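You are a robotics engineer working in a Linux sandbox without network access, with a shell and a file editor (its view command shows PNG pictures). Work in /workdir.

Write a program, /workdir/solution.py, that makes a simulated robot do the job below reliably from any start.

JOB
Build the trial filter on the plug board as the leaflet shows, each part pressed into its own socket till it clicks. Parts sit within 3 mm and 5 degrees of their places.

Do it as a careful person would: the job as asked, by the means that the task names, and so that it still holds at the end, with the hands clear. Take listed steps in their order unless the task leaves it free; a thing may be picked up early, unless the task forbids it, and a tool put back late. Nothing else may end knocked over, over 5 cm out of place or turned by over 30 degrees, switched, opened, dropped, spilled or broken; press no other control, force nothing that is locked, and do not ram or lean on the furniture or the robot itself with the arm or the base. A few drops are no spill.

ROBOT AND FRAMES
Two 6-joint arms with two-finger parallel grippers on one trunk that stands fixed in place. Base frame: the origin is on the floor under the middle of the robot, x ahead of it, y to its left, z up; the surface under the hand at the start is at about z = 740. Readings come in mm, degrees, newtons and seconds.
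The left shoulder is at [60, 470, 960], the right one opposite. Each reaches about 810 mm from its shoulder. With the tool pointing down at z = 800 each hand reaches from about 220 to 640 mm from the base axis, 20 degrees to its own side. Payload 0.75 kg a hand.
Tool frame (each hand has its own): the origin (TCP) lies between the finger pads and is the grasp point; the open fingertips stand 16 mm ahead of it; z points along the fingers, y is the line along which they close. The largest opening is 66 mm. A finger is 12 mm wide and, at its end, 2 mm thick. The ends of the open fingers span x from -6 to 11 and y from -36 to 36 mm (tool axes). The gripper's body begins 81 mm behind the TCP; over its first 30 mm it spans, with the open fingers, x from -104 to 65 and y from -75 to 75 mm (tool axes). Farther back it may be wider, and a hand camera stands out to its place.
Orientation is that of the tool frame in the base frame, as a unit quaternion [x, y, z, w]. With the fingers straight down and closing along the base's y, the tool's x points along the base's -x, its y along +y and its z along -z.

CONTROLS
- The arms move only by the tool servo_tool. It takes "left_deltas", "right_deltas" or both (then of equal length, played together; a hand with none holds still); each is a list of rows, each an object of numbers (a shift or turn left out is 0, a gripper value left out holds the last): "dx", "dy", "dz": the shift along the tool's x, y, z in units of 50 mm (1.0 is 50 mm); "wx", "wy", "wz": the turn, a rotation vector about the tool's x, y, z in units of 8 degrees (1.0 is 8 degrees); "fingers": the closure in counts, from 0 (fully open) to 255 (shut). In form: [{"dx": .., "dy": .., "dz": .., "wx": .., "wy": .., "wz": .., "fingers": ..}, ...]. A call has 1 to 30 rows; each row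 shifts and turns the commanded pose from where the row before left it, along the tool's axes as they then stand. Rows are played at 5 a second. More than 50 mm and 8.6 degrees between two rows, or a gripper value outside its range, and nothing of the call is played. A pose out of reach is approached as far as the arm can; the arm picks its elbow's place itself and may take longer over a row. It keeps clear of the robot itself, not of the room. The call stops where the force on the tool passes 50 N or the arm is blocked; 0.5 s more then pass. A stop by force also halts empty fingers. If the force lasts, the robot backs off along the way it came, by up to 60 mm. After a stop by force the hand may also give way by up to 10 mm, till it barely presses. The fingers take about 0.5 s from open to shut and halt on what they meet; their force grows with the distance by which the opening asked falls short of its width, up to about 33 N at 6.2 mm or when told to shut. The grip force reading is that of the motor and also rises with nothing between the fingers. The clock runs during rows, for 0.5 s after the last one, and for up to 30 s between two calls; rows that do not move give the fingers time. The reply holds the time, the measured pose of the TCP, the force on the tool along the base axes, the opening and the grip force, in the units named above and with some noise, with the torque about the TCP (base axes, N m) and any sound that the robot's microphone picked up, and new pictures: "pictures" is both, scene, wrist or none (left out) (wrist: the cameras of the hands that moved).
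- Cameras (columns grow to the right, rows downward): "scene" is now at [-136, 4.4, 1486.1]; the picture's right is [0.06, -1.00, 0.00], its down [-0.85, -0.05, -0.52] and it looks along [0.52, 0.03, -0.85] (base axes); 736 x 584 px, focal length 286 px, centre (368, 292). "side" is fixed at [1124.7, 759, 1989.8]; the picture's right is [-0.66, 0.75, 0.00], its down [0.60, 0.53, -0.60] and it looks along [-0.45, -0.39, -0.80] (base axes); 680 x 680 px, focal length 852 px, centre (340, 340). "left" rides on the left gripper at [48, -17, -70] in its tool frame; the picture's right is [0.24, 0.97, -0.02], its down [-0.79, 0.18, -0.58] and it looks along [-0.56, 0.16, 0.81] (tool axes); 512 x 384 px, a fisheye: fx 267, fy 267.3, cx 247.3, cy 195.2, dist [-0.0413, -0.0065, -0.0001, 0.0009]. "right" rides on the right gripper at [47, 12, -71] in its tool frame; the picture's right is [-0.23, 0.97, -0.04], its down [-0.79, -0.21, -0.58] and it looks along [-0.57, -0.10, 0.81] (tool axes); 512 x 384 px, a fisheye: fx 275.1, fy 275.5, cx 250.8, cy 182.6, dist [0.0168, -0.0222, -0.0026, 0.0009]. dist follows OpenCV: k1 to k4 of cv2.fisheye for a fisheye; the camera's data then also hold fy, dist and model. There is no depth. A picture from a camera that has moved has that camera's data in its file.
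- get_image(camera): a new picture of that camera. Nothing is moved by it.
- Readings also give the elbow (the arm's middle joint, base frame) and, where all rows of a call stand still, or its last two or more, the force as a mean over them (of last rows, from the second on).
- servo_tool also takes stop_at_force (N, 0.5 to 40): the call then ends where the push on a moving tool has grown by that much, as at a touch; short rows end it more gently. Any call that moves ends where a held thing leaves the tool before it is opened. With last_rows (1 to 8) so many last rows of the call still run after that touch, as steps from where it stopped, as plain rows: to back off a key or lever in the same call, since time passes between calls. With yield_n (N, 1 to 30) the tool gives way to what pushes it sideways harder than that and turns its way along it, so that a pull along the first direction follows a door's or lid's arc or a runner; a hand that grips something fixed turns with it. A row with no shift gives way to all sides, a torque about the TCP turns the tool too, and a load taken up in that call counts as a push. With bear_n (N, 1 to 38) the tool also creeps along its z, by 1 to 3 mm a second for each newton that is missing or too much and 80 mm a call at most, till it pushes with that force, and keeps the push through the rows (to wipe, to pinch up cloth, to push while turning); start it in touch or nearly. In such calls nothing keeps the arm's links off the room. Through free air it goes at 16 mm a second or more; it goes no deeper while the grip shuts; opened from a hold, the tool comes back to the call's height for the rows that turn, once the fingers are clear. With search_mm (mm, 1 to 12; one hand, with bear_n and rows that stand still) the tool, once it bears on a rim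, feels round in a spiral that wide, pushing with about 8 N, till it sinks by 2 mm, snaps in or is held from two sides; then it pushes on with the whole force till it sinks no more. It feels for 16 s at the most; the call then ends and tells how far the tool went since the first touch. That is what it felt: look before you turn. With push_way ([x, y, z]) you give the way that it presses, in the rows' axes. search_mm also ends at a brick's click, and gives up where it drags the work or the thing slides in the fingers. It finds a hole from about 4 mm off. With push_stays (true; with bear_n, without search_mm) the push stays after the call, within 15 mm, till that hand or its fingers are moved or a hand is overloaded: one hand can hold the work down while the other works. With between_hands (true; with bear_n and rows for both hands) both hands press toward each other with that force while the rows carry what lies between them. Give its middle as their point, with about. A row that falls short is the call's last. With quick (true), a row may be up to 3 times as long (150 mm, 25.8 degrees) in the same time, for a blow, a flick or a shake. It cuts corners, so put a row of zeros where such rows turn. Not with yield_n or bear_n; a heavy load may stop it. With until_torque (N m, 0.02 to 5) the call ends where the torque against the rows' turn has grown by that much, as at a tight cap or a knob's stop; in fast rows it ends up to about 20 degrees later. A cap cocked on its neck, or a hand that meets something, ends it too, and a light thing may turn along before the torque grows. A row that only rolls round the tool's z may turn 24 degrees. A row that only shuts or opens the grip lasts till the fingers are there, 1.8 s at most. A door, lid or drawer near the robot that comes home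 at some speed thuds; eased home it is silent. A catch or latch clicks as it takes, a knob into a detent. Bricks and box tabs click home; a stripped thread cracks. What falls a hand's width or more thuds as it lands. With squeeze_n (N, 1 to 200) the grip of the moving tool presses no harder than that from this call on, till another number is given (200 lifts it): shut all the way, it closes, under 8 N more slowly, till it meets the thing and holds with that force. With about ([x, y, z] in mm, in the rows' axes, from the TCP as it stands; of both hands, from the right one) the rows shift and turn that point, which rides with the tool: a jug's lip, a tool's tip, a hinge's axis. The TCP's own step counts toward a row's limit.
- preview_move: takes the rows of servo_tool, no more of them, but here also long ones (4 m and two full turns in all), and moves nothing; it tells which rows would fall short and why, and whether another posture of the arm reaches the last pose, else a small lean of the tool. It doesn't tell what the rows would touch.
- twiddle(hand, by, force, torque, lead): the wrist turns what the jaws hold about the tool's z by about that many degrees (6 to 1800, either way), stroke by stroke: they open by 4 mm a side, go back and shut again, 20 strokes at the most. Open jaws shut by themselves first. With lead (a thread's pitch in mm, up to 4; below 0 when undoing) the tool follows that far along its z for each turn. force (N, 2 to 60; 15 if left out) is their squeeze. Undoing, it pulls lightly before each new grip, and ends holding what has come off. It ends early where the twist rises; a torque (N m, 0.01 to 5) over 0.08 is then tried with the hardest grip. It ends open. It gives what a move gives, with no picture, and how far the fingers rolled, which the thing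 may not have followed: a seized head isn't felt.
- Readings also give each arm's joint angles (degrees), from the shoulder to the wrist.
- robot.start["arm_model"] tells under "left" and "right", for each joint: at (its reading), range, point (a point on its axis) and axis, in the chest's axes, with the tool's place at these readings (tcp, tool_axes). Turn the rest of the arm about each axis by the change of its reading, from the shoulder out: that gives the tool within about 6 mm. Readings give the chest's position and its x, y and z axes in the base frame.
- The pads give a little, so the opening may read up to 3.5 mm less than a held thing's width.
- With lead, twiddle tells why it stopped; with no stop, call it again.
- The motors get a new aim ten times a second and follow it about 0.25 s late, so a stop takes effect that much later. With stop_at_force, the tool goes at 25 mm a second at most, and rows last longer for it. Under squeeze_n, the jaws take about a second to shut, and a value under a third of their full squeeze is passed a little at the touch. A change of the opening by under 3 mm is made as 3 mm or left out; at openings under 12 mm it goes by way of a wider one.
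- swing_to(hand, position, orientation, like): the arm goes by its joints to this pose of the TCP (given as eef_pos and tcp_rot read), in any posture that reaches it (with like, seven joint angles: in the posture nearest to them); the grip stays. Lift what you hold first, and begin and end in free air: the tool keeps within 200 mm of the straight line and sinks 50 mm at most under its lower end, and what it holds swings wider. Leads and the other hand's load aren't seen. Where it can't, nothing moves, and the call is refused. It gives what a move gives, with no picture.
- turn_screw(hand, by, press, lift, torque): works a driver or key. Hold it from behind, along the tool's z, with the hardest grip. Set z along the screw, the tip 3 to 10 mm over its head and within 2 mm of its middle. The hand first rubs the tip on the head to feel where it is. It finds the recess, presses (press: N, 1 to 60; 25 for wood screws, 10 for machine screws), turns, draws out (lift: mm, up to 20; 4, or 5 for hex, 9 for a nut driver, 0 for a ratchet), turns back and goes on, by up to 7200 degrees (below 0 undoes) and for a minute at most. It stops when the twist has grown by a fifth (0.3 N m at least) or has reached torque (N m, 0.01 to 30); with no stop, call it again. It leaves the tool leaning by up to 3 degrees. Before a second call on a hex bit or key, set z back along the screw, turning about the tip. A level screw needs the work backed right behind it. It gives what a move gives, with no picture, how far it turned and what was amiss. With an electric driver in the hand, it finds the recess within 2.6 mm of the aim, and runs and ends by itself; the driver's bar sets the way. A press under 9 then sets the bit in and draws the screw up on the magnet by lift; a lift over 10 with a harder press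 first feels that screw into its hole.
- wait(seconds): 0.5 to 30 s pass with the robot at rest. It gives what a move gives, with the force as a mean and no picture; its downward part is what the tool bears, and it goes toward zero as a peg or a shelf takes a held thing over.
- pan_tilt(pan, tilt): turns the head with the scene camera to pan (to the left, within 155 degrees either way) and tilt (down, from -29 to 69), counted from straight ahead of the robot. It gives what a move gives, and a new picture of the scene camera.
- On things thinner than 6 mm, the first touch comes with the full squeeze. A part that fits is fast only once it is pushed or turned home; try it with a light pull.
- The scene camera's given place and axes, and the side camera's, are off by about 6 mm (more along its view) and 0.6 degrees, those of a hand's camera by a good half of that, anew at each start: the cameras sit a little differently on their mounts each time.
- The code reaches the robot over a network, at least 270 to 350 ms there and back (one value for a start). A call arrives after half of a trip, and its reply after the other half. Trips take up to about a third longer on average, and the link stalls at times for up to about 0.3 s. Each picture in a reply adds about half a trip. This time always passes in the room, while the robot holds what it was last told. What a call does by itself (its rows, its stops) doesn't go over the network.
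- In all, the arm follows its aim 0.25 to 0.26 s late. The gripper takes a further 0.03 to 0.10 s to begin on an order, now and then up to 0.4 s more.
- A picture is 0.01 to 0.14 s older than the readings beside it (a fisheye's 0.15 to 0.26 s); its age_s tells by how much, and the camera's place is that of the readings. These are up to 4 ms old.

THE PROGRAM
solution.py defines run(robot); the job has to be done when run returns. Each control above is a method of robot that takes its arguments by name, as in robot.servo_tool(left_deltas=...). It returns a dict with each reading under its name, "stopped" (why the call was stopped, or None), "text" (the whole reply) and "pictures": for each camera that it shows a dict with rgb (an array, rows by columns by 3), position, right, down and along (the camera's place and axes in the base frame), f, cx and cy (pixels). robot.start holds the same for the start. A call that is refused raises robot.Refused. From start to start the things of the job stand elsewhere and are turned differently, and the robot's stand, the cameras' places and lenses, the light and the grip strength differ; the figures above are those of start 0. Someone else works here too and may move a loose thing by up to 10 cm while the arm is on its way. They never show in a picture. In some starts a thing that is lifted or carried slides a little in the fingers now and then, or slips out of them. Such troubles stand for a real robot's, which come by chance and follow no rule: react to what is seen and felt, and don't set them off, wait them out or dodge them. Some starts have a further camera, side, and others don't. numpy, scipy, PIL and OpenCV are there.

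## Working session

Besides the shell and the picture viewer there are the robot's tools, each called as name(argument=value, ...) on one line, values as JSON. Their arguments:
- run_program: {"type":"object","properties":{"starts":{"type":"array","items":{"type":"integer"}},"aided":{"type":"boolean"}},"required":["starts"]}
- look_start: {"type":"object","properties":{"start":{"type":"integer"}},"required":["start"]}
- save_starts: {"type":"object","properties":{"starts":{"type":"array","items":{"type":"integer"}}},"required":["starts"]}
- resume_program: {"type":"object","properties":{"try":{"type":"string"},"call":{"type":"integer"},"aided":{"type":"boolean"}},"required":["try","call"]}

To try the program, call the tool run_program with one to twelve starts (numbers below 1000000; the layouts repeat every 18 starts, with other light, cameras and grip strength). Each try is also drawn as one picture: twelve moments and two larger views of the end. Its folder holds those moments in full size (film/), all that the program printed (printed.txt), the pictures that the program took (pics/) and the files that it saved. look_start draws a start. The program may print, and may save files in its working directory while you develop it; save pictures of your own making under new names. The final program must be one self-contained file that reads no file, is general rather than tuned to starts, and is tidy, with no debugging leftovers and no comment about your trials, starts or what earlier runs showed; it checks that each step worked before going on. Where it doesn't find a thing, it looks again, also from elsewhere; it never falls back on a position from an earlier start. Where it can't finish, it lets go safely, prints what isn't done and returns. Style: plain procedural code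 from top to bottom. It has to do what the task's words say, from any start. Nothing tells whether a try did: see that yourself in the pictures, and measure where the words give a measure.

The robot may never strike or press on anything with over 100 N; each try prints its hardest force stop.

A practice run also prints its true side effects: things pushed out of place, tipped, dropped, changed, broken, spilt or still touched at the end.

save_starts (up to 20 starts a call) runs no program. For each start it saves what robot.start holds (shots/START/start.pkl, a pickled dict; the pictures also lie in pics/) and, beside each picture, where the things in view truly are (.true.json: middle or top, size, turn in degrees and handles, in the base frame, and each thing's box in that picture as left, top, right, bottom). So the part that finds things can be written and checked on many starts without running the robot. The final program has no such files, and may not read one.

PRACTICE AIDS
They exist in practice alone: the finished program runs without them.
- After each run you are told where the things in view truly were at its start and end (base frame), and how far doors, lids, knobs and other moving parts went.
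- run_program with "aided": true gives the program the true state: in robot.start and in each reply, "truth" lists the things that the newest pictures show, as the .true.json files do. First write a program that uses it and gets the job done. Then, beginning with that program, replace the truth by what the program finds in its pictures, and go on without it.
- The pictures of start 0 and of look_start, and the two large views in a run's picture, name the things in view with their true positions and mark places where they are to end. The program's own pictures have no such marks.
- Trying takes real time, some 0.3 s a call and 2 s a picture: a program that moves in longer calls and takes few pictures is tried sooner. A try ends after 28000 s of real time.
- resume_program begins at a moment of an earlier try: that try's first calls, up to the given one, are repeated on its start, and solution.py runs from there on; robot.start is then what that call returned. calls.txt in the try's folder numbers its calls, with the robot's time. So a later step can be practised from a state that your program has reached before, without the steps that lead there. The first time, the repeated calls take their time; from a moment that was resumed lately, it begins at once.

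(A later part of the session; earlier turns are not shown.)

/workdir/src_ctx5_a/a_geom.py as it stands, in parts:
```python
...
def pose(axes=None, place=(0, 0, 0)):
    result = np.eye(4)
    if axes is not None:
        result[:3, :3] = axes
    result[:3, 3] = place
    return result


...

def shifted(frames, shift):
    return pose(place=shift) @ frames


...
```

```bash
cd /workdir; cat src/h_look.py src/i_hands.py
```

```text
# ---------------------------------------------------------------- going about and looking

def travel(job, arm, goal, then=(), **options):
    """Takes an arm through free air to these joint angles and on along a path; the other arm makes way."""
    for other in job.arms:
        if other is not arm and goal is not PARKED and np.abs(other.joints - PARKED).max() > 0.2:
            travel(job, other, PARKED)
    path = route(job, arm, arm.joints, goal, max(arm.gap, options.get("gap", 0)))
    return follow(job, arm, [*path, *then], stride=45 if arm.part else 70, **options)


def look_from(job, arm, joints):
    return snap(job, arm, travel(job, arm, joints, rest=2, pictures="wrist", gap=WIDE_OPEN))


def look_at(job, place, distance, arms=None, near=None, unlike=()):
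    """A picture of a place from above, by the arm that can do it best, from elsewhere than some other pictures."""
    best = (np.inf, None, None)
    for arm in arms or job.arms:
        joints, eyes, costs = viewpoints(job, arm, place, distance)
        costs += 0.2 * np.linalg.norm((joints - (arm.joints if near is None else near))[:, 3:], axis=1)
        costs += 0.3 * (np.abs(arm.joints - PARKED).max() < 0.2)
        for picture in unlike:
            costs += 2 * np.exp(-np.sum((eyes - picture["pose"][:3, 3]) ** 2, 1) / (0.4 * distance) ** 2)
        best = min(best, (costs.min(), arm, joints[costs.argmin()]), key=first_of)
    say("look", place, distance, best[0], best[1] and best[1].name)
    return look_from(job, *best[1:]) if best[0] < TOO_COSTLY else None


def learn_arm(job, arm):
    """Learns an arm's true geometry from views of the board in many postures. Tells whether that worked."""
    visited = []
    for distance in (330, 300, 260, 220, 280, 200, 260, 220, 300, 240, 330, 200):
        joints, _, costs = viewpoints(job, arm, np.array([arm.side * 140, -45, 0]), distance)
        if visited:
            costs -= 0.8 * np.linalg.norm((joints[:, None] - visited) * (2, 2, 2, 2, 2, 1), axis=2).min(1).clip(0, 1.5)
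        costs += strain(1.08 * joints) + 0.1 * np.linalg.norm(joints - arm.joints, axis=1)
        if costs.min() > TOO_COSTLY or len(arm.views) >= 8:
            break
        visited.append(joints[costs.argmin()])
        job.pictures.append(look_from(job, arm, visited[-1]))
    say("zero", len(visited), len(arm.views), np.degrees(arm.zero), arm.mount[:3, 3])
    return len(arm.views) >= 6


def get_bearings(job):
    """Finds the board with the head's camera and then with the hands'. Tells whether that worked."""
    for arm in job.arms:
        follow(job, arm, [PARKED])
    for pan, tilt in ((0, 58), (20, 50), (-20, 66)):
        board, match = find_board(job.robot.pan_tilt(pan=pan, tilt=tilt)["pictures"]["scene"], ROUGH_BOARD_HEIGHT)
        say("board", board[:3, 3], match)
        for arm in job.arms:
            arm.base = arm.stated_base = inverse(board)
            arm.views, arm.zero, arm.mount = [], np.zeros(6), arm.stated_mount
        if match > 0.3 and all(learn_arm(job, arm) for arm in job.arms):
            return True
    return False


def survey(job):
    """Looks over the whole bench, each time from elsewhere, and finds the racks, the leaflet and the loose parts."""
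    places = [(side * x, y, TABLE) for side in (1, -1) for x, y in
              ((100, -165), (290, -150), (470, -140), (470, 30), (450, 200), (280, 190), (280, 20), (95, 135), (110, -20))]
    earlier = job.pictures if job.racks else []
    job.pictures = [picture for picture in (look_at(job, np.array(place), 250, unlike=earlier) for place in places) if picture]
    job.mat = np.median([p["mat"] - p["pads"] for p in job.pictures if p["pads"] is not None] or [job.mat], 0)
    for picture in job.pictures:
        develop(job, picture)
    find_furniture(job, job.pictures)
    loose = [part for part in job.parts if not part.seated]
    taken = [middle_of(part.kind, part.frame) for part in job.parts if part.seated]
    for part, (score, frame) in zip(loose, sightings(job, job.pictures, [part.kind for part in loose], taken)):
        part.frame, part.inspected = frame, False
        say("survey", part.kind, score, frame is not None and frame[:3, 3])
    note("arms", arms=[{k: v for k, v in vars(a).items() if k != "lens"} for a in job.arms], parts=[vars(p) for p in job.parts], racks=job.racks, leaflet=job.leaflet)


def locate(job, move):
    """Looks closely at a part before a move and brings its pose up to date. Tells whether it is plainly there."""
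    part = move.part
    place = middle_of(part.kind, part.frame)
    picture = look_at(job, place, 165, [move.arm], joints_for(move.arm, shifted(move.tool, 55 * Z)))
    if not picture:
        return False
    frame = refine([picture], part.kind, part.frame, RESTING)
    score, frame = max((score_of([picture], part.kind, frame) + 0.02, frame),
                       sighting(job, [picture], part.kind, place, part.frame[2, :3]), key=first_of)
    say("locate", part.kind, float(score), frame is not None and offset(frame, part.frame) * [1, 1, 1, 57, 57, 57])
    note("fit", what="locate", kind=part.kind, frame=part.frame if frame is None else frame, score=score)
    if score > 0.42:
        part.frame = frame
    return score > 0.42


def inspect(job, kind, place):
    """Looks closely at a place from three sides; the pose of the part there, after its score."""
    pictures = []
    for _ in range(3):
        pictures += filter(None, [look_at(job, place, 185, unlike=pictures)])
    score, frame = leaning(job, pictures, kind, place)
    say("search inspect", kind, float(score), frame is not None and (frame[:3, 3], frame[2, :3]))
    note("fit", what="inspect", kind=kind, frame=frame, score=score, place=place)
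    return score, frame


def search(job, part):
    """Looks for a part round the place where it was, from several sides."""
    place, pictures, best = middle_of(part.kind, part.frame), [], (0.4, None)
    taken = [middle_of(other.kind, other.frame) for other in job.parts if other is not part and other.frame is not None]
    for distance in (240, 280, 330):
        pictures += filter(None, [look_at(job, place, distance, unlike=pictures)])
        score, frame = sightings(job, pictures[-1:], [part.kind], taken)[0]
        say("search", part.kind, float(score), frame is not None and frame[:3, 3])
        note("fit", what="search", kind=part.kind, frame=frame, score=score, place=place, taken=taken)
        if frame is not None:
            best = max(best, inspect(job, part.kind, middle_of(part.kind, frame)), key=first_of)
        if best[0] > SURE:
            break
    part.frame, part.inspected = best[1], True


# ---------------------------------------------------------------- picking up, laying down and plugging in

# A plug's heights over the board: its pins have found the holes, they are well in, and it is all the way down.
SUNK, ENTERED, HOME = PIN_LENGTH - 2.8, PIN_LENGTH - 4.5, 1.5
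JOINT_FRICTION = 9.0  # newtons of a push that are lost in the joints


def rise(job, arm, height=55):
    follow(job, arm, line_to(arm, shifted(tool_at(arm), height * Z)), stride=30, rest=0, free=False)


def set_fingers(job, arm, gap):
    play(job, arm, [arm.aim], gap=gap)


def open_up(job, arm):
    """Opens the fingers till they are as clear as can be of the part between them and of its neighbours."""
    boxes, tool = obstacles(job), tool_at(arm)[None]
    gaps = np.minimum(arm.gap + np.arange(7, 20, 2), WIDE_OPEN)
    set_fingers(job, arm, min(gaps, key=lambda gap: risk(boxes, tool, hand_balls(arm, gap))[0]))


def let_go(job, arm, frame):
    """Opens the hand, which leaves its part at this pose."""
    arm.part.frame, arm.part = frame, None
    open_up(job, arm)


def still_holds(job, arm):
    """Whether the part is still between the fingers; if not, it is taken to lie below them."""
    if arm.part and (arm.gap < 2 or arm.dropped):
        place = tool_at(arm)[:3, 3]
        say("DROPPED", place)
        arm.part.frame = centred(arm.part.kind, LYING, (*place[:2], ground(job, place) + THICKNESS / 2))
        arm.part.astray, arm.part = True, None
    return arm.part is not None


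def pick(job, move):
    """Grips a part and lifts it. Tells whether it is in the hand."""
    part, arm, tool = move.part, move.arm, move.tool
    near = shifted(tool, 26 * unit(Z - tool[2, 1] * tool[:3, 1]))
    over = shifted(near, 29 * Z)
    travel(job, arm, joints_for(arm, over), line_to(arm, near, over), gap=move.opening)
    if not arm.adrift:
        settle(job, arm, near, (1.5, min(2, 0.2 * (move.opening - move.width)), 2), tool[:3, :3])
    if not arm.adrift:
        follow(job, arm, line_to(arm, tool), stride=10, free=False)
    say("reached", miss_of(arm, tool, PINCH), arm.force)
    if not arm.adrift and 2 < miss_of(arm, tool, PINCH)[2] < 6:
        settle(job, arm, tool, (2, 2, 1.5), tries=2)
    if not arm.adrift and miss_of(arm, tool, PINCH)[2] < 6:
        set_fingers(job, arm, 0)
        say("shut", arm.gap, move.width, miss_of(arm, tool, PINCH))
        if 8 < arm.gap < min(move.width + 6, move.opening - 1.5):
            grip, seen = GRIPS[part.kind][0][move.grip], inverse(part.frame) @ tool_at(arm)
            error = inverse(grip @ pose(place=PINCH)) @ seen @ pose(place=PINCH)
            kept = pose(rotation(rotation_vector(error) * Y), PINCH + error[:3, 3] * (1, 0, 1)) @ pose(place=-PINCH)
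            arm.part, arm.hold, arm.width, arm.dropped = part, inverse(grip @ kept), arm.gap, False
            rise(job, arm, 60)
            return still_holds(job, arm)
        set_fingers(job, arm, max(move.opening, arm.gap + 4))
    say("PICK FAILED")
    part.failures.append(tool)
    part.astray = True
    rise(job, arm)
    return False


def lay_down(job, arm, rest):
    """Lays the held part down at a resting place, or with none back where it came from."""
    rest = arm.part.frame if rest is None else rest
    tool = rest @ inverse(arm.hold)
    over = shifted(tool, 50 * Z)
    travel(job, arm, joints_for(arm, over), line_to(arm, shifted(tool, 12 * Z), over))
    if still_holds(job, arm):
        follow(job, arm, line_to(arm, shifted(tool, -2 * Z)), stride=8, free=False)
        say("laid", miss_of(arm, tool, PINCH))
        let_go(job, arm, rest)
        rise(job, arm)


def put_away(job, arm, seat=None):
    """Lays the held part down at a free place, if possible one from which it can go on to its socket."""
    if still_holds(job, arm):
        boxes, kind = obstacles(job), arm.part.kind
        rests, values = resting_places(job, boxes, kind)
        if seat is not None:
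            values = values + np.minimum(onward_costs(job, boxes, kind, rests, seat), 5)
        lay_down(job, arm, best_rest(arm, boxes, rests, values, inverse(arm.hold), arm.gap)[1])


def see_held(job, arm, picture):
    """The held part's pose in the tool's frame, after its score."""
    expected = picture["tool"] @ arm.hold
    score, frame = held_pose(picture, arm.part.kind, expected)
    say("held", float(score), offset(inverse(picture["tool"]) @ frame @ pose(place=11 * Z), arm.hold @ pose(place=11 * Z)) * [1, 1, 1, 57, 57, 57])
    note("fit", what="held", kind=arm.part.kind, frame=frame, score=score, expected=expected)
    return score, inverse(tool_at(arm)) @ frame


def bear(job, arm, tool, forces):
    """Aims so that the hand, at this pose, pushes with one force after another."""
    joints = joints_for(arm, tool)
    lever = joint_levers(arm, joints, apply(tool, PINCH))[:3]
    arm.ways = np.zeros(6)
    aims = [joints + lead(arm, joints, arm.ways) + force @ lever / STIFFNESS for force in forces]
    play(job, arm, [*np.linspace(arm.aim, aims[0], 4)[1:-1], *aims])
    say("   bear", forces[-1], "miss", miss_of(arm, tool, PINCH), np.degrees(offset(tool_at(arm), tool)[3:]), "F", arm.force, arm.moment / 1000)
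    note("bear", hand=arm.name, aim=arm.aim, joints=arm.joints, force=arm.force, moment=arm.moment, levers=joint_levers(arm, arm.joints, tool_at(arm)[:3, 3]), lead=lead(arm, joints, np.zeros(6)))


def find_holes(job, arm, tool, tips):
    """Lowers the pins onto the board and feels round a little. Tells whether they sank."""
    low = shifted(tool, 6 * Z)
    follow(job, arm, line_to(arm, low), stride=4, free=False)
    say("down", miss_of(arm, tool, tips), arm.force)
    for radius in (1.5, 3):
        if miss_of(arm, tool, tips)[2] < SUNK or arm.adrift:
            break
        middle = shifted(low, -0.5 * miss_of(arm, tool, tips) * (1, 1, 0))
        circle = [joints_for(arm, shifted(middle, radius * turn(Z, angle) @ X)) for angle in range(0, 400, 30)]
        follow(job, arm, circle, stride=1.5, free=False)
        say("circle", radius, miss_of(arm, tool, tips), arm.force)
    return miss_of(arm, tool, tips)[2] < SUNK and not arm.adrift


def rock(job, arm, tool, first, last):
    """Rocks the hand a little at this pose while its downward push goes from one force to another."""
    pushes = np.interp(range(8), (-1, 4), (first, last))
    bear(job, arm, tool, [3.5 * turn(Z, 60 * k) @ X - push * Z for k, push in enumerate(pushes)] + [-last * Z])


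def ease_off(job, arm, tool):
    """Takes all push off the hand where it is. Tells how high it stands above this pose."""
    bear(job, arm, shifted(tool, miss_of(arm, tool, PINCH)), [0 * Z])
    return miss_of(arm, tool, PINCH)[2]


def press(job, arm, tool):
    """Pushes ever harder toward this pose till there is a click. Tells the height that is left."""
    side, push = 0.4 * miss_of(arm, tool, PINCH) * (1, 1, 0), JOINT_FRICTION + max(arm.force[2], 0)
    for force in (6, 15, 23, 29, 35):
        height = miss_of(arm, tool, PINCH)[2]
        if job.clicked or arm.adrift or (force > 25 and not HOME < height < ENTERED):
            break
        before, push = push, push + min(force - arm.force[2], 12)
        rock(job, arm, shifted(tool, side + max(height - 3, 0) * Z), min(before, push), push)
        say("rock", force, miss_of(arm, tool, PINCH))
    return ease_off(job, arm, tool)


def draw_out(job, arm, tool):
    """Pulls the held part straight out of its socket. Tells whether it came."""
    for force in (6, 12, 18, 24):
        if miss_of(arm, tool, PINCH)[2] < 5 and not arm.adrift:
            rock(job, arm, tool, 6 - force - JOINT_FRICTION, -force - JOINT_FRICTION)
            say("DRAW", force, miss_of(arm, tool, PINCH))
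    return ease_off(job, arm, tool) > 5


def press_from_above(job, arm, kind, seat, tool):
    """Presses with the fingertips on top of the plug, either side of its component. Tells the height that is left."""
    height, component = SHAPES[kind]
    tips = apply(tool, block(FINGER[-1, 1:3], (0,), FINGER[-1, :1]))
    lowest = np.average(tips, axis=0, weights=np.exp(tips[0, 2] - tips[:, 2]))
    tool = shifted(tool, apply(seat, height * Z) - lowest)
    follow(job, arm, line_to(arm, shifted(tool, 14 * Z)), stride=8, free=False)
    settle(job, arm, shifted(tool, 14 * Z), (0.8, 1.5, 3), seat[:3, :3])
    set_fingers(job, arm, 22 if component is None else min(max(22, np.ptp(component[:, 0]) + 0.5), 29))
    follow(job, arm, line_to(arm, shifted(tool, 3 * Z)), stride=4, free=False)
    say("ABOVE", miss_of(arm, tool, PINCH), arm.gap, arm.force)
    height = press(job, arm, tool)
    say("pressed from above", float(height), arm.gap, job.clicked)
    open_up(job, arm)
    return height


def leave_in_socket(job, arm, seat, tool, height):
    """Lets go of a part in its socket; if it hasn't clicked, presses it from above, and then has a look."""
    part = arm.part
    let_go(job, arm, seat)
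    if not (job.clicked and height < 2 * HOME):
        height = press_from_above(job, arm, part.kind, seat, tool)
    rise(job, arm)
    part.seated = job.clicked and height < 2 * HOME
    if not part.seated:
        score, frame = inspect(job, part.kind, middle_of(part.kind, seat))
        part.seated = score > 0.4 and in_holes(frame) and abs(height) < 2 * HOME
        part.astray = not part.seated
    say("SEATED" if part.seated else "NOT SEATED")


def plug_in(job, arm, seat):
    """Takes the held part to its socket and presses it in; where its pins don't enter, lays it down again."""
    part, boxes = arm.part, obstacles(job)
    seats = seat @ FLIPS
    seat = seats[hand_costs(arm, boxes, seats @ inverse(arm.hold), arm.gap + 4).argmin()]
    tool = seat @ inverse(arm.hold)
    over = shifted(tool, 70 * Z)
    reply = travel(job, arm, joints_for(arm, over), line_to(arm, shifted(tool, 28 * Z), over), rest=3, pictures="wrist")
    for aside in (0, 0, 0.9, -0.9, 1.8, -1.8):
        if not still_holds(job, arm):
            return
        score, hold = see_held(job, arm, snap(job, arm, reply))
        tool, tips = seat @ inverse(hold), apply(hold, -PIN_LENGTH * Z)
        if score < 0.5 or hand_costs(arm, boxes, tool[None], arm.gap, rise=25)[0] > TOO_COSTLY:
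            break
        trial = shifted(tool, aside * seat[:3, 1])
        follow(job, arm, line_to(arm, shifted(trial, 21 * Z)), stride=6, free=False)
        settle(job, arm, shifted(trial, 20 * Z), (0.65, 0.65, 3.2), point=tips)
        say("hover", miss_of(arm, trial, tips), arm.force)
        job.clicked = False
        if find_holes(job, arm, trial, tips):
            height = press(job, arm, tool)
            say("clicked" if job.clicked else "NO CLICK", float(height))
            # A part that goes all the way down without a click is drawn out and pressed in once more.
            again = height < HOME and not job.clicked and not part.drawn
            part.drawn |= again
            if height < ENTERED and not (again and draw_out(job, arm, tool)) and still_holds(job, arm):
                leave_in_socket(job, arm, seat, tool, height)
                return
        reply = follow(job, arm, line_to(arm, shifted(tool, 32 * Z)), stride=10, rest=3, free=False, pictures="wrist")
    rise(job, arm)
    put_away(job, arm, seat)
    part.astray = True
```

```bash
cd /workdir; cat src/j_job.py dev/wrap.py dev/sum.sh
```

```text
# ---------------------------------------------------------------- the job

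def make_move(job, move, plan, seat):
    """Takes a close look at the part, plans the move anew and makes it; looks for the part if it gets away."""
    part = move.part
    if not part.inspected:
        part.astray = not locate(job, move)
        move = None if part.astray else plan(job, part, seat)
    part.inspected = False
    say("plan", move and (move.arm.name, int(move.grip), round(float(move.opening)), round(float(move.picking), 1), round(float(move.cost), 1), move.rest is not None and move.rest[:2, 3].round()))
    if move and pick(job, move):
        if move.rest is None:
            plug_in(job, move.arm, seat)
        else:
            lay_down(job, move.arm, move.rest)
    if part.astray:
        part.astray = False
        search(job, part)


def clear_away(job, parts, seat):
    """Takes the first of these parts that a hand can get at out of the way. Tells whether there was one."""
    for part in parts:
        move = plan_aside(job, part, seat)
        say("CLEAR", part.kind, bool(move))
        if move:
            make_move(job, move, plan_aside, seat)
            return True
    return False


def loose_parts(job):
    return [part for part in job.parts if not part.seated and part.frame is not None]


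def neighbours(job, frames, reach):
    """The loose parts within reach of any of these poses, nearest first."""
    gaps = [(min(np.linalg.norm((middle_of(part.kind, part.frame) - frame[:3, 3])[:2]) for frame in frames), part)
            for part in loose_parts(job)]
    return [part for gap, part in sorted(gaps, key=first_of) if gap < reach]


def fill_socket(job, index):
    """Moves parts till this socket holds its own. Tells whether it does."""
    kind, seat = SOCKETS[index][1], SEATS[index]
    say("=====", index, kind)
    surveys = 0
    for _ in range(14):
        wanted = [part for part in loose_parts(job) if part.kind == kind]
        on_board = [part for part in wanted if within(BOARD_BOX, middle_of(kind, part.frame))]
        move = cheapest(plan_move(job, part, seat) for part in on_board) or cheapest(
            plan_move(job, part, seat) for part in wanted)
        note("state", index=index, parts=[dict(vars(p)) for p in job.parts])
        if move:
            if not clear_away(job, [part for part in neighbours(job, [seat], 50) if part is not move.part and part.frame[2, 3] > -8], seat):
                make_move(job, move, plan_move, seat)
            if move.part.seated:
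                return True
            continue
        near = neighbours(job, [seat] + [part.frame for part in wanted], 110) if wanted and surveys else []
        if not clear_away(job, [part for part in near if part.kind != kind], seat):
            if surveys == 2:
                break
            say("CHECK survey again")
            surveys += 1
            survey(job)
    say("RESULT", index, False)
    return False


def build_filter(job):
    """Fills the sockets of each of the leaflet's steps, and begins a step only when the one before is complete."""
    order = socket_order(job)
    for step in sorted({socket[0] for socket in SOCKETS}):
        sockets = [index for index in order if SOCKETS[index][0] == step]
        for index in 2 * sockets:
            if index not in job.filled and fill_socket(job, index):
                job.filled.add(index)
        if not job.filled.issuperset(sockets):
            break


def withdraw(job):
    """Lays down what a hand may still hold and takes both hands clear of the bench."""
    for arm in job.arms:
        put_away(job, arm)
        travel(job, arm, PARKED)


def run(robot):
    parts = [SimpleNamespace(kind=kind, frame=None, seated=False, astray=False, inspected=False, drawn=False,
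                             failures=[]) for _, kind, *_ in SOCKETS]
    job = SimpleNamespace(robot=robot, arms=[new_arm(robot.start, name) for name in HANDS], parts=parts, filled=set(),
                          racks=[], leaflet=pose(place=(0, 100, TABLE)), pictures=[], clicked=False,
                          mat=np.array([-0.35, -0.2, -0.55]))
    try:
        if get_bearings(job):
            survey(job)
            build_filter(job)
        else:
            print("The plug board wasn't found.")
    except robot.Refused as refusal:
        print("The robot refused a move:", refusal)
    withdraw(job)
    for index, (step, kind, x, y, _) in enumerate(SOCKETS):
        if index not in job.filled:
            print(f"Not done: the {kind} of step {step} isn't in its socket at ({x}, {y}) mm on the board.")

# ======== DEV HARNESS
import pickle as _pk, time as _tm, traceback as _tb
class _Log:
    def __init__(s,robot):
        s._r=robot; s.start=robot.start; s.Refused=robot.Refused; s.n=0; s.f=open('log.pkl','wb'); s.t=0; s.np=0
        s._put('start',{},robot.start)
    def _put(s,name,kw,r):
        r2=dict(r); r2['pictures']={k:{a:b for a,b in p.items() if a!='rgb'} for k,p in r.get('pictures',{}).items()}
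        for p in r.get('pictures',{}).values(): p['call']=s.n; s.np+=1
        s.t=r.get('time',s.t)
        _pk.dump((s.n,name,kw,r2,_tm.time()),s.f); s.f.flush()
    def __getattr__(s,name):
        def call(**kw):
            if s.t>globals().get('TIME_CAP',2600): raise RuntimeError('time cap')
            r=getattr(s._r,name)(**kw); s.n+=1; s._put(name,kw,r)
            x={k:v for k,v in r.items() if v and not k.startswith(('left_','right_','left joints','right joints','chest','head','pictures','text','time','taken','stops so far','stopped in'))}
            if x: say('!!',x)
            return r
        return call
_L=None
def note(tag,**kw):
    _pk.dump((_L.n,'note',tag,kw,_tm.time()),_L.f)
def say(*a):
    with np.printoptions(precision=1,suppress=True,linewidth=200):
        open('say.txt','a').write(f'[{_L.n} {_L.t:.0f}s] '+' '.join(f'{x:.2f}' if isinstance(x,float) else str(x) for x in a)+'\n')
_run=run
def run(robot):
    global _L
    _L=_Log(robot); t=_tm.time()
    try: _run(_L)
    except Exception: print(_tb.format_exc()[-900:])
    print(f'calls {_L.n} pics {_L.np} real {_tm.time()-t:.0f}s cpu {_tm.process_time():.0f}s')
#!/bin/bash
# compact story of a run
for f in "$@"; do echo "#### $f"; grep -E '=====|locate|plan |SEATED|NO CLICK|PICK FAILED|DROPPED|RESULT.*False|search|!!|laid|circle|CHECK|CLEAR' $f/say.txt | grep -v "'heard': 'snap'}" | sed -E 's/ +/ /g' | awk '
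/=====/{printf "\n%s %s %s %s %s:", $1,$2,$4,$5,$6; next}
/ locate /{for(i=1;i<=NF;i++) if($i ~ /^-?[0-9]\.[0-9][0-9]$/){printf " L%s",$i; break}; next}
/ plan /{ $1="";$2="";$3=""; gsub(/array|[()\047,]/,""); gsub(/ +/," "); printf " P{%s}",$0; next}
/ laid /{printf " laid"; next}
/ circle /{printf " c%s",$4; next}
{ $2=""; printf " %s",substr($0,1,170)}'; echo; done
```

```bash
cd /workdir; python - <<'E'
import re
p='src/a_geom.py'; s=open(p).read()
s=s.replace('''def shifted(frames, shift):
    return pose(place=shift) @ frames
''','''def shifted(frames, shifts):
    moved = np.array(frames, float)
    moved[..., :3, 3] += shifts
    return moved
''')
open(p,'w').write(s)
E
sed -i "s/|CHECK|CLEAR'/|CHECK|CLEAR|DRAW|ABOVE|pressed from'/" dev/sum.sh
./mk.sh; cd dev; cat v1.py; cat t21.py; cat base.py
```

```text
from base import *
import base
base.say=lambda *a:None
def mkjob(k,n=0):
    a=notes(k,'arms')[n]
    job=SimpleNamespace(arms=[SimpleNamespace(**x) for x in a['arms']],racks=a['racks'],leaflet=a['leaflet'],parts=[SimpleNamespace(**p) for p in a['parts']])
    return job
if __name__=='__main__':
    job=mkjob((18,15)); job.racks=[]
    for arm in job.arms: print(arm.name,apply(arm.base,arm.shoulder))
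    kind=sys.argv[1] if len(sys.argv)>1 else 'large choke'
    for v in (310,280,250,220,190,-150,-180,-205):
        row=[]
        for u in range(-560,561,70):
            if abs(u)<235 and v>150: row.append(' . '); continue
            n=0
            for yaw in range(0,360,30):
                p=SimpleNamespace(kind=kind,frame=centred(kind,turn(Z,yaw)@LYING,(u,v,TABLE+8.5)),failures=[],seated=False); job.parts=[p]
                m=first_moves(job,obstacles(job,p),p)
                n+= bool(m) and min(x.picking for x in m)<6
            row.append('%3d'%n)
        print('%5d'%v,' '.join(row))
from t17 import *
import collections
def mkjob(k):
    job,S=load(k); find_furniture(job,S); job.arms=[SimpleNamespace(**a) for a in notes(k,'arms')[0]['arms']]
    job.parts=[SimpleNamespace(kind=kk,frame=P,failures=[],seated=False) for kk,P,t in GT[k[1]]]; return job
if __name__=='__main__':
  for s in map(int,sys.argv[1:]):
    job=mkjob((10,s)); t=time.time(); order=socket_order(job); print(s,order,time.time()-t)
    for i in order:
        kind=SOCKETS[i][1]; c=[p for p in job.parts if p.kind==kind and not p.seated]
        if not c: job.parts.append(SimpleNamespace(kind=kind,frame=SEATS[i],failures=[],seated=True)); continue
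        p=c[0]; t=time.time(); m=plan_move(job,p,SEATS[i])
        print(i,kind,p.frame[:3,3].round(),'%.1fs'%(time.time()-t),m and (m.arm.name,int(m.grip),float(m.opening),'%.2f %.2f'%(m.picking,m.cost),None if m.rest is None else (m.rest[:3,3].round(),m.rest[:2,2].round(1))))
        p.frame=SEATS[i]; p.seated=True
import sys,glob,json,pickle,os,time
sys.path.insert(0,'/workdir')
os.chdir('/workdir')
for _f in sorted(glob.glob('/workdir/src/*.py')): exec(compile(open(_f).read(),_f,'exec'))
from mont import mont
from dump import things
np.set_printoptions(precision=2,suppress=True,linewidth=160)
def loadpic(f):
    p=json.load(open(f[:-4]+'.json')); p['rgb']=cv2.imread(f)[:,:,::-1].copy(); return p
def loadstart(s): return pickle.load(open(f'/workdir/shots/{s}/start.pkl','rb'))
def big(im,k): return cv2.resize(np.ascontiguousarray(im),None,fx=k,fy=k,interpolation=cv2.INTER_CUBIC)
def rundir(k): return sorted(glob.glob(f'/workdir/runs/{k[0]:03d}_start{k[1]}' if isinstance(k,tuple) else f'/workdir/runs/{k:03d}_*'))[0]
def loadlog(k,notes=False):
    d=rundir(k); f=open(d+'/log.pkl','rb'); L=[]
    files={c:sorted(glob.glob(f'{d}/pics/*_{c}.png'),key=lambda n:int(n.split('/')[-1].split('_')[0])) for c in ('left','right','scene','side')}
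    while True:
        try: e=pickle.load(f)
        except Exception: break
        if e[1]=='note':
            if notes: L.append(e)
            continue
        for c,p in e[3]['pictures'].items():
            p['file']=files[c].pop(0) if files[c] else None; p['call']=e[0]
        L.append(e)
    return L
def withrgb(p):
    p=dict(p); p['rgb']=cv2.imread(p['file'])[:,:,::-1].copy(); return p
def say(*a): print(*a)
def note(*a,**k): pass
def plot(curves,title='',w=600,h=150):
    im=np.full((h,w,3),255,np.uint8); lo=min(np.min(c) for c in curves); hi=max(np.max(c) for c in curves)+1e-9
    for c,col in zip(curves,[(200,0,0),(0,0,220),(0,150,0),(0,0,0),(200,0,200),(0,160,200)]):
        P=np.c_[np.linspace(5,w-5,len(c)),h-5-(np.array(c)-lo)/(hi-lo)*(h-20)].astype(np.int32)
        cv2.polylines(im,[P],False,col,1,cv2.LINE_AA)
        for p in P: cv2.circle(im,tuple(p.tolist()),2,col,-1)
    cv2.putText(im,f'{title} {lo:.2f}..{hi:.2f}',(3,11),0,.4,(0,0,0),1); cv2.rectangle(im,(0,0),(w-1,h-1),(0,0,0)); return im
def show(ims,cols,out='m.png'): mont([np.ascontiguousarray(np.clip(i if i.ndim==3 else np.dstack([i]*3),0,255).astype(np.uint8)[:,:,::-1]) for i in ims],cols,out)
def label(im,t,at=(3,12),col=(255,255,0)):
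    im=np.ascontiguousarray(im); cv2.putText(im,str(t),at,0,.42,col,1,cv2.LINE_AA); return im

def snaps(k,rgb=True):
    out=[];last={}
    for e in loadlog(k,notes=True):
        if e[1]!='note': last.update(e[3]['pictures'])
        elif e[2]=='snap':
            p=last[e[3]['hand']]; p=withrgb(p) if rgb else dict(p); p.update(e[3]); out.append(p)
    return out
def notes(k,tag): return [dict(e[3],call=e[0]) for e in loadlog(k,notes=True) if e[1]=='note' and e[2]==tag]
def gam(im,g=.6): return (255*(np.clip(im,0,255)/255.)**g).astype(np.uint8)
```

```bash
cd /workdir/dev; (time python v1.py) 2>&1 | tail -20 & (time python t21.py 0) 2>&1 | tail -30; wait
```

```text
order 19 (3, '1 nF capacitor', 144, -22, 90) 0.15819427945212933
order 7 (2, 'neutral link', 180, -66, 0) 0.07064335143267506
order 6 (2, 'small choke', 60, -66, 0) 0.11710100610886201
order 5 (2, 'large choke', -60, -66, 0) 0.12987291629382122
order 4 (2, 'neutral link', -180, -66, 0) 0.17030382444779635
order 3 (2, 'line link', 180, 66, 0) 0.07051597833670284
order 2 (2, 'small choke', 60, 66, 0) 0.11704178952263525
order 1 (2, 'large choke', -60, 66, 0) 0.14053589478008746
order 0 (2, 'fuse', -180, 66, 0) 0.2679336800938359
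0 [0, 1, 2, 3, 4, 5, 6, 7, 19, 18, 17, 16, 15, 14, 13, 12, 8, 9, 10, 11] 2.5585689544677734
0 fuse [ 253. -121.  -16.] 0.9s ('right', 55, 38.0, '2.00 3.04', (array([180., -21.,   8.]), array([ 0., -1.])))
1 large choke [436.  49. -16.] 0.9s ('right', 47, 46.0, '0.07 0.90', (array([164., -52.,   8.]), array([-0.5, -0.9])))
2 small choke [-247. -126.  -16.] 0.8s ('left', 46, 40.0, '1.78 2.58', (array([ 38., -21.,   8.]), array([ 0.3, -1. ])))
3 line link [-408. -208.  -16.] 0.7s ('left', 443, 40.0, '1.52 2.32', (array([ 13., -48.,   8.]), array([ 0.5, -0.9])))
4 neutral link [ 143. -191.  -16.] 0.8s ('left', 27, 42.0, '1.08 2.02', (array([-50., -50.,   8.]), array([ 0.7, -0.7])))
5 large choke [-360.  175.  -16.] 0.7s ('left', 45, 46.0, '0.06 0.86', (array([ 78., -21.,   8.]), array([ 0.3, -1. ])))
6 small choke [-325.   18.   -5.] 0.5s ('left', 99, 46.0, '0.54 0.70', None)
7 neutral link [393. 192. -16.] 0.3s ('right', 68, 46.0, '0.22 0.31', None)
15 film capacitor [-267.   35.  -16.] 0.9s ('left', 45, 46.0, '0.06 0.86', (array([-91.,  -2.,   8.]), array([-1. ,  0.3])))
14 film capacitor [253.  62. -16.] 0.7s ('right', 447, 49.0, '2.16 3.03', (array([ 149., -110.,    8.]), array([-1. ,  0.3])))
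13 resistor [-478. -144.  -16.] 0.5s ('left', 68, 46.0, '0.22 0.36', None)
12 varistor [ 68. 118. -16.] 0.6s ('left', 444, 51.83135401666597, '2.45 3.32', (array([  12., -104.,    8.]), array([ 0.9, -0.5])))
8 earth link [ -39. -178.  -16.] 0.6s ('left', 44, 46.0, '0.42 1.26', (array([-132., -101.,    8.]), array([ 0.9, -0.5])))
9 ferrite [250. 103. -16.] 0.6s ('right', 37, 42.0, '1.30 2.24', (array([126., -84.,   8.]), array([-0.7, -0.7])))
10 earth link [-465.  -32.  -16.] 0.6s ('left', 46, 46.0, '0.06 0.84', (array([  86., -112.,    8.]), array([1. , 0.3])))
11 earth link [-231.  238.  -16.] 0.5s ('left', 440, 40.0, '1.69 2.58', (array([ 130., -118.,    8.]), array([0.7, 0.7])))

real	0m16.304s
user	0m16.739s
sys	0m0.116s
left [-402.26 -421.54  191.46]
right [ 541.53 -424.94  191.78]
  310   4  10  10   8   2  .   .   .   .   .   .   .    0   2   6  10   5
  280  10  12  12  12   5  .   .   .   .   .   .   .    4  12  12  12  10
  250  11  12  12  12   5  .   .   .   .   .   .   .   11  12  12  12  12
  220  12  12  12  12  10  .   .   .   .   .   .   .   12  12  12  12  12
  190  12  12  12  12  12  .   .   .   .   .   .   .   12  12  12  12  12
 -150  12  12  12  12  12  12  12  12  12  12  12  12  12  12  12  12  12
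 -180  12  12  12  12  12  12  12  12  12  12  12  12  12  12  12  12  12
 -205  12  12  12  12  12  12  12  12  12  12  12  12  12  12  12  12  12

real	3m40.824s
user	3m39.933s
sys	0m0.056s
```

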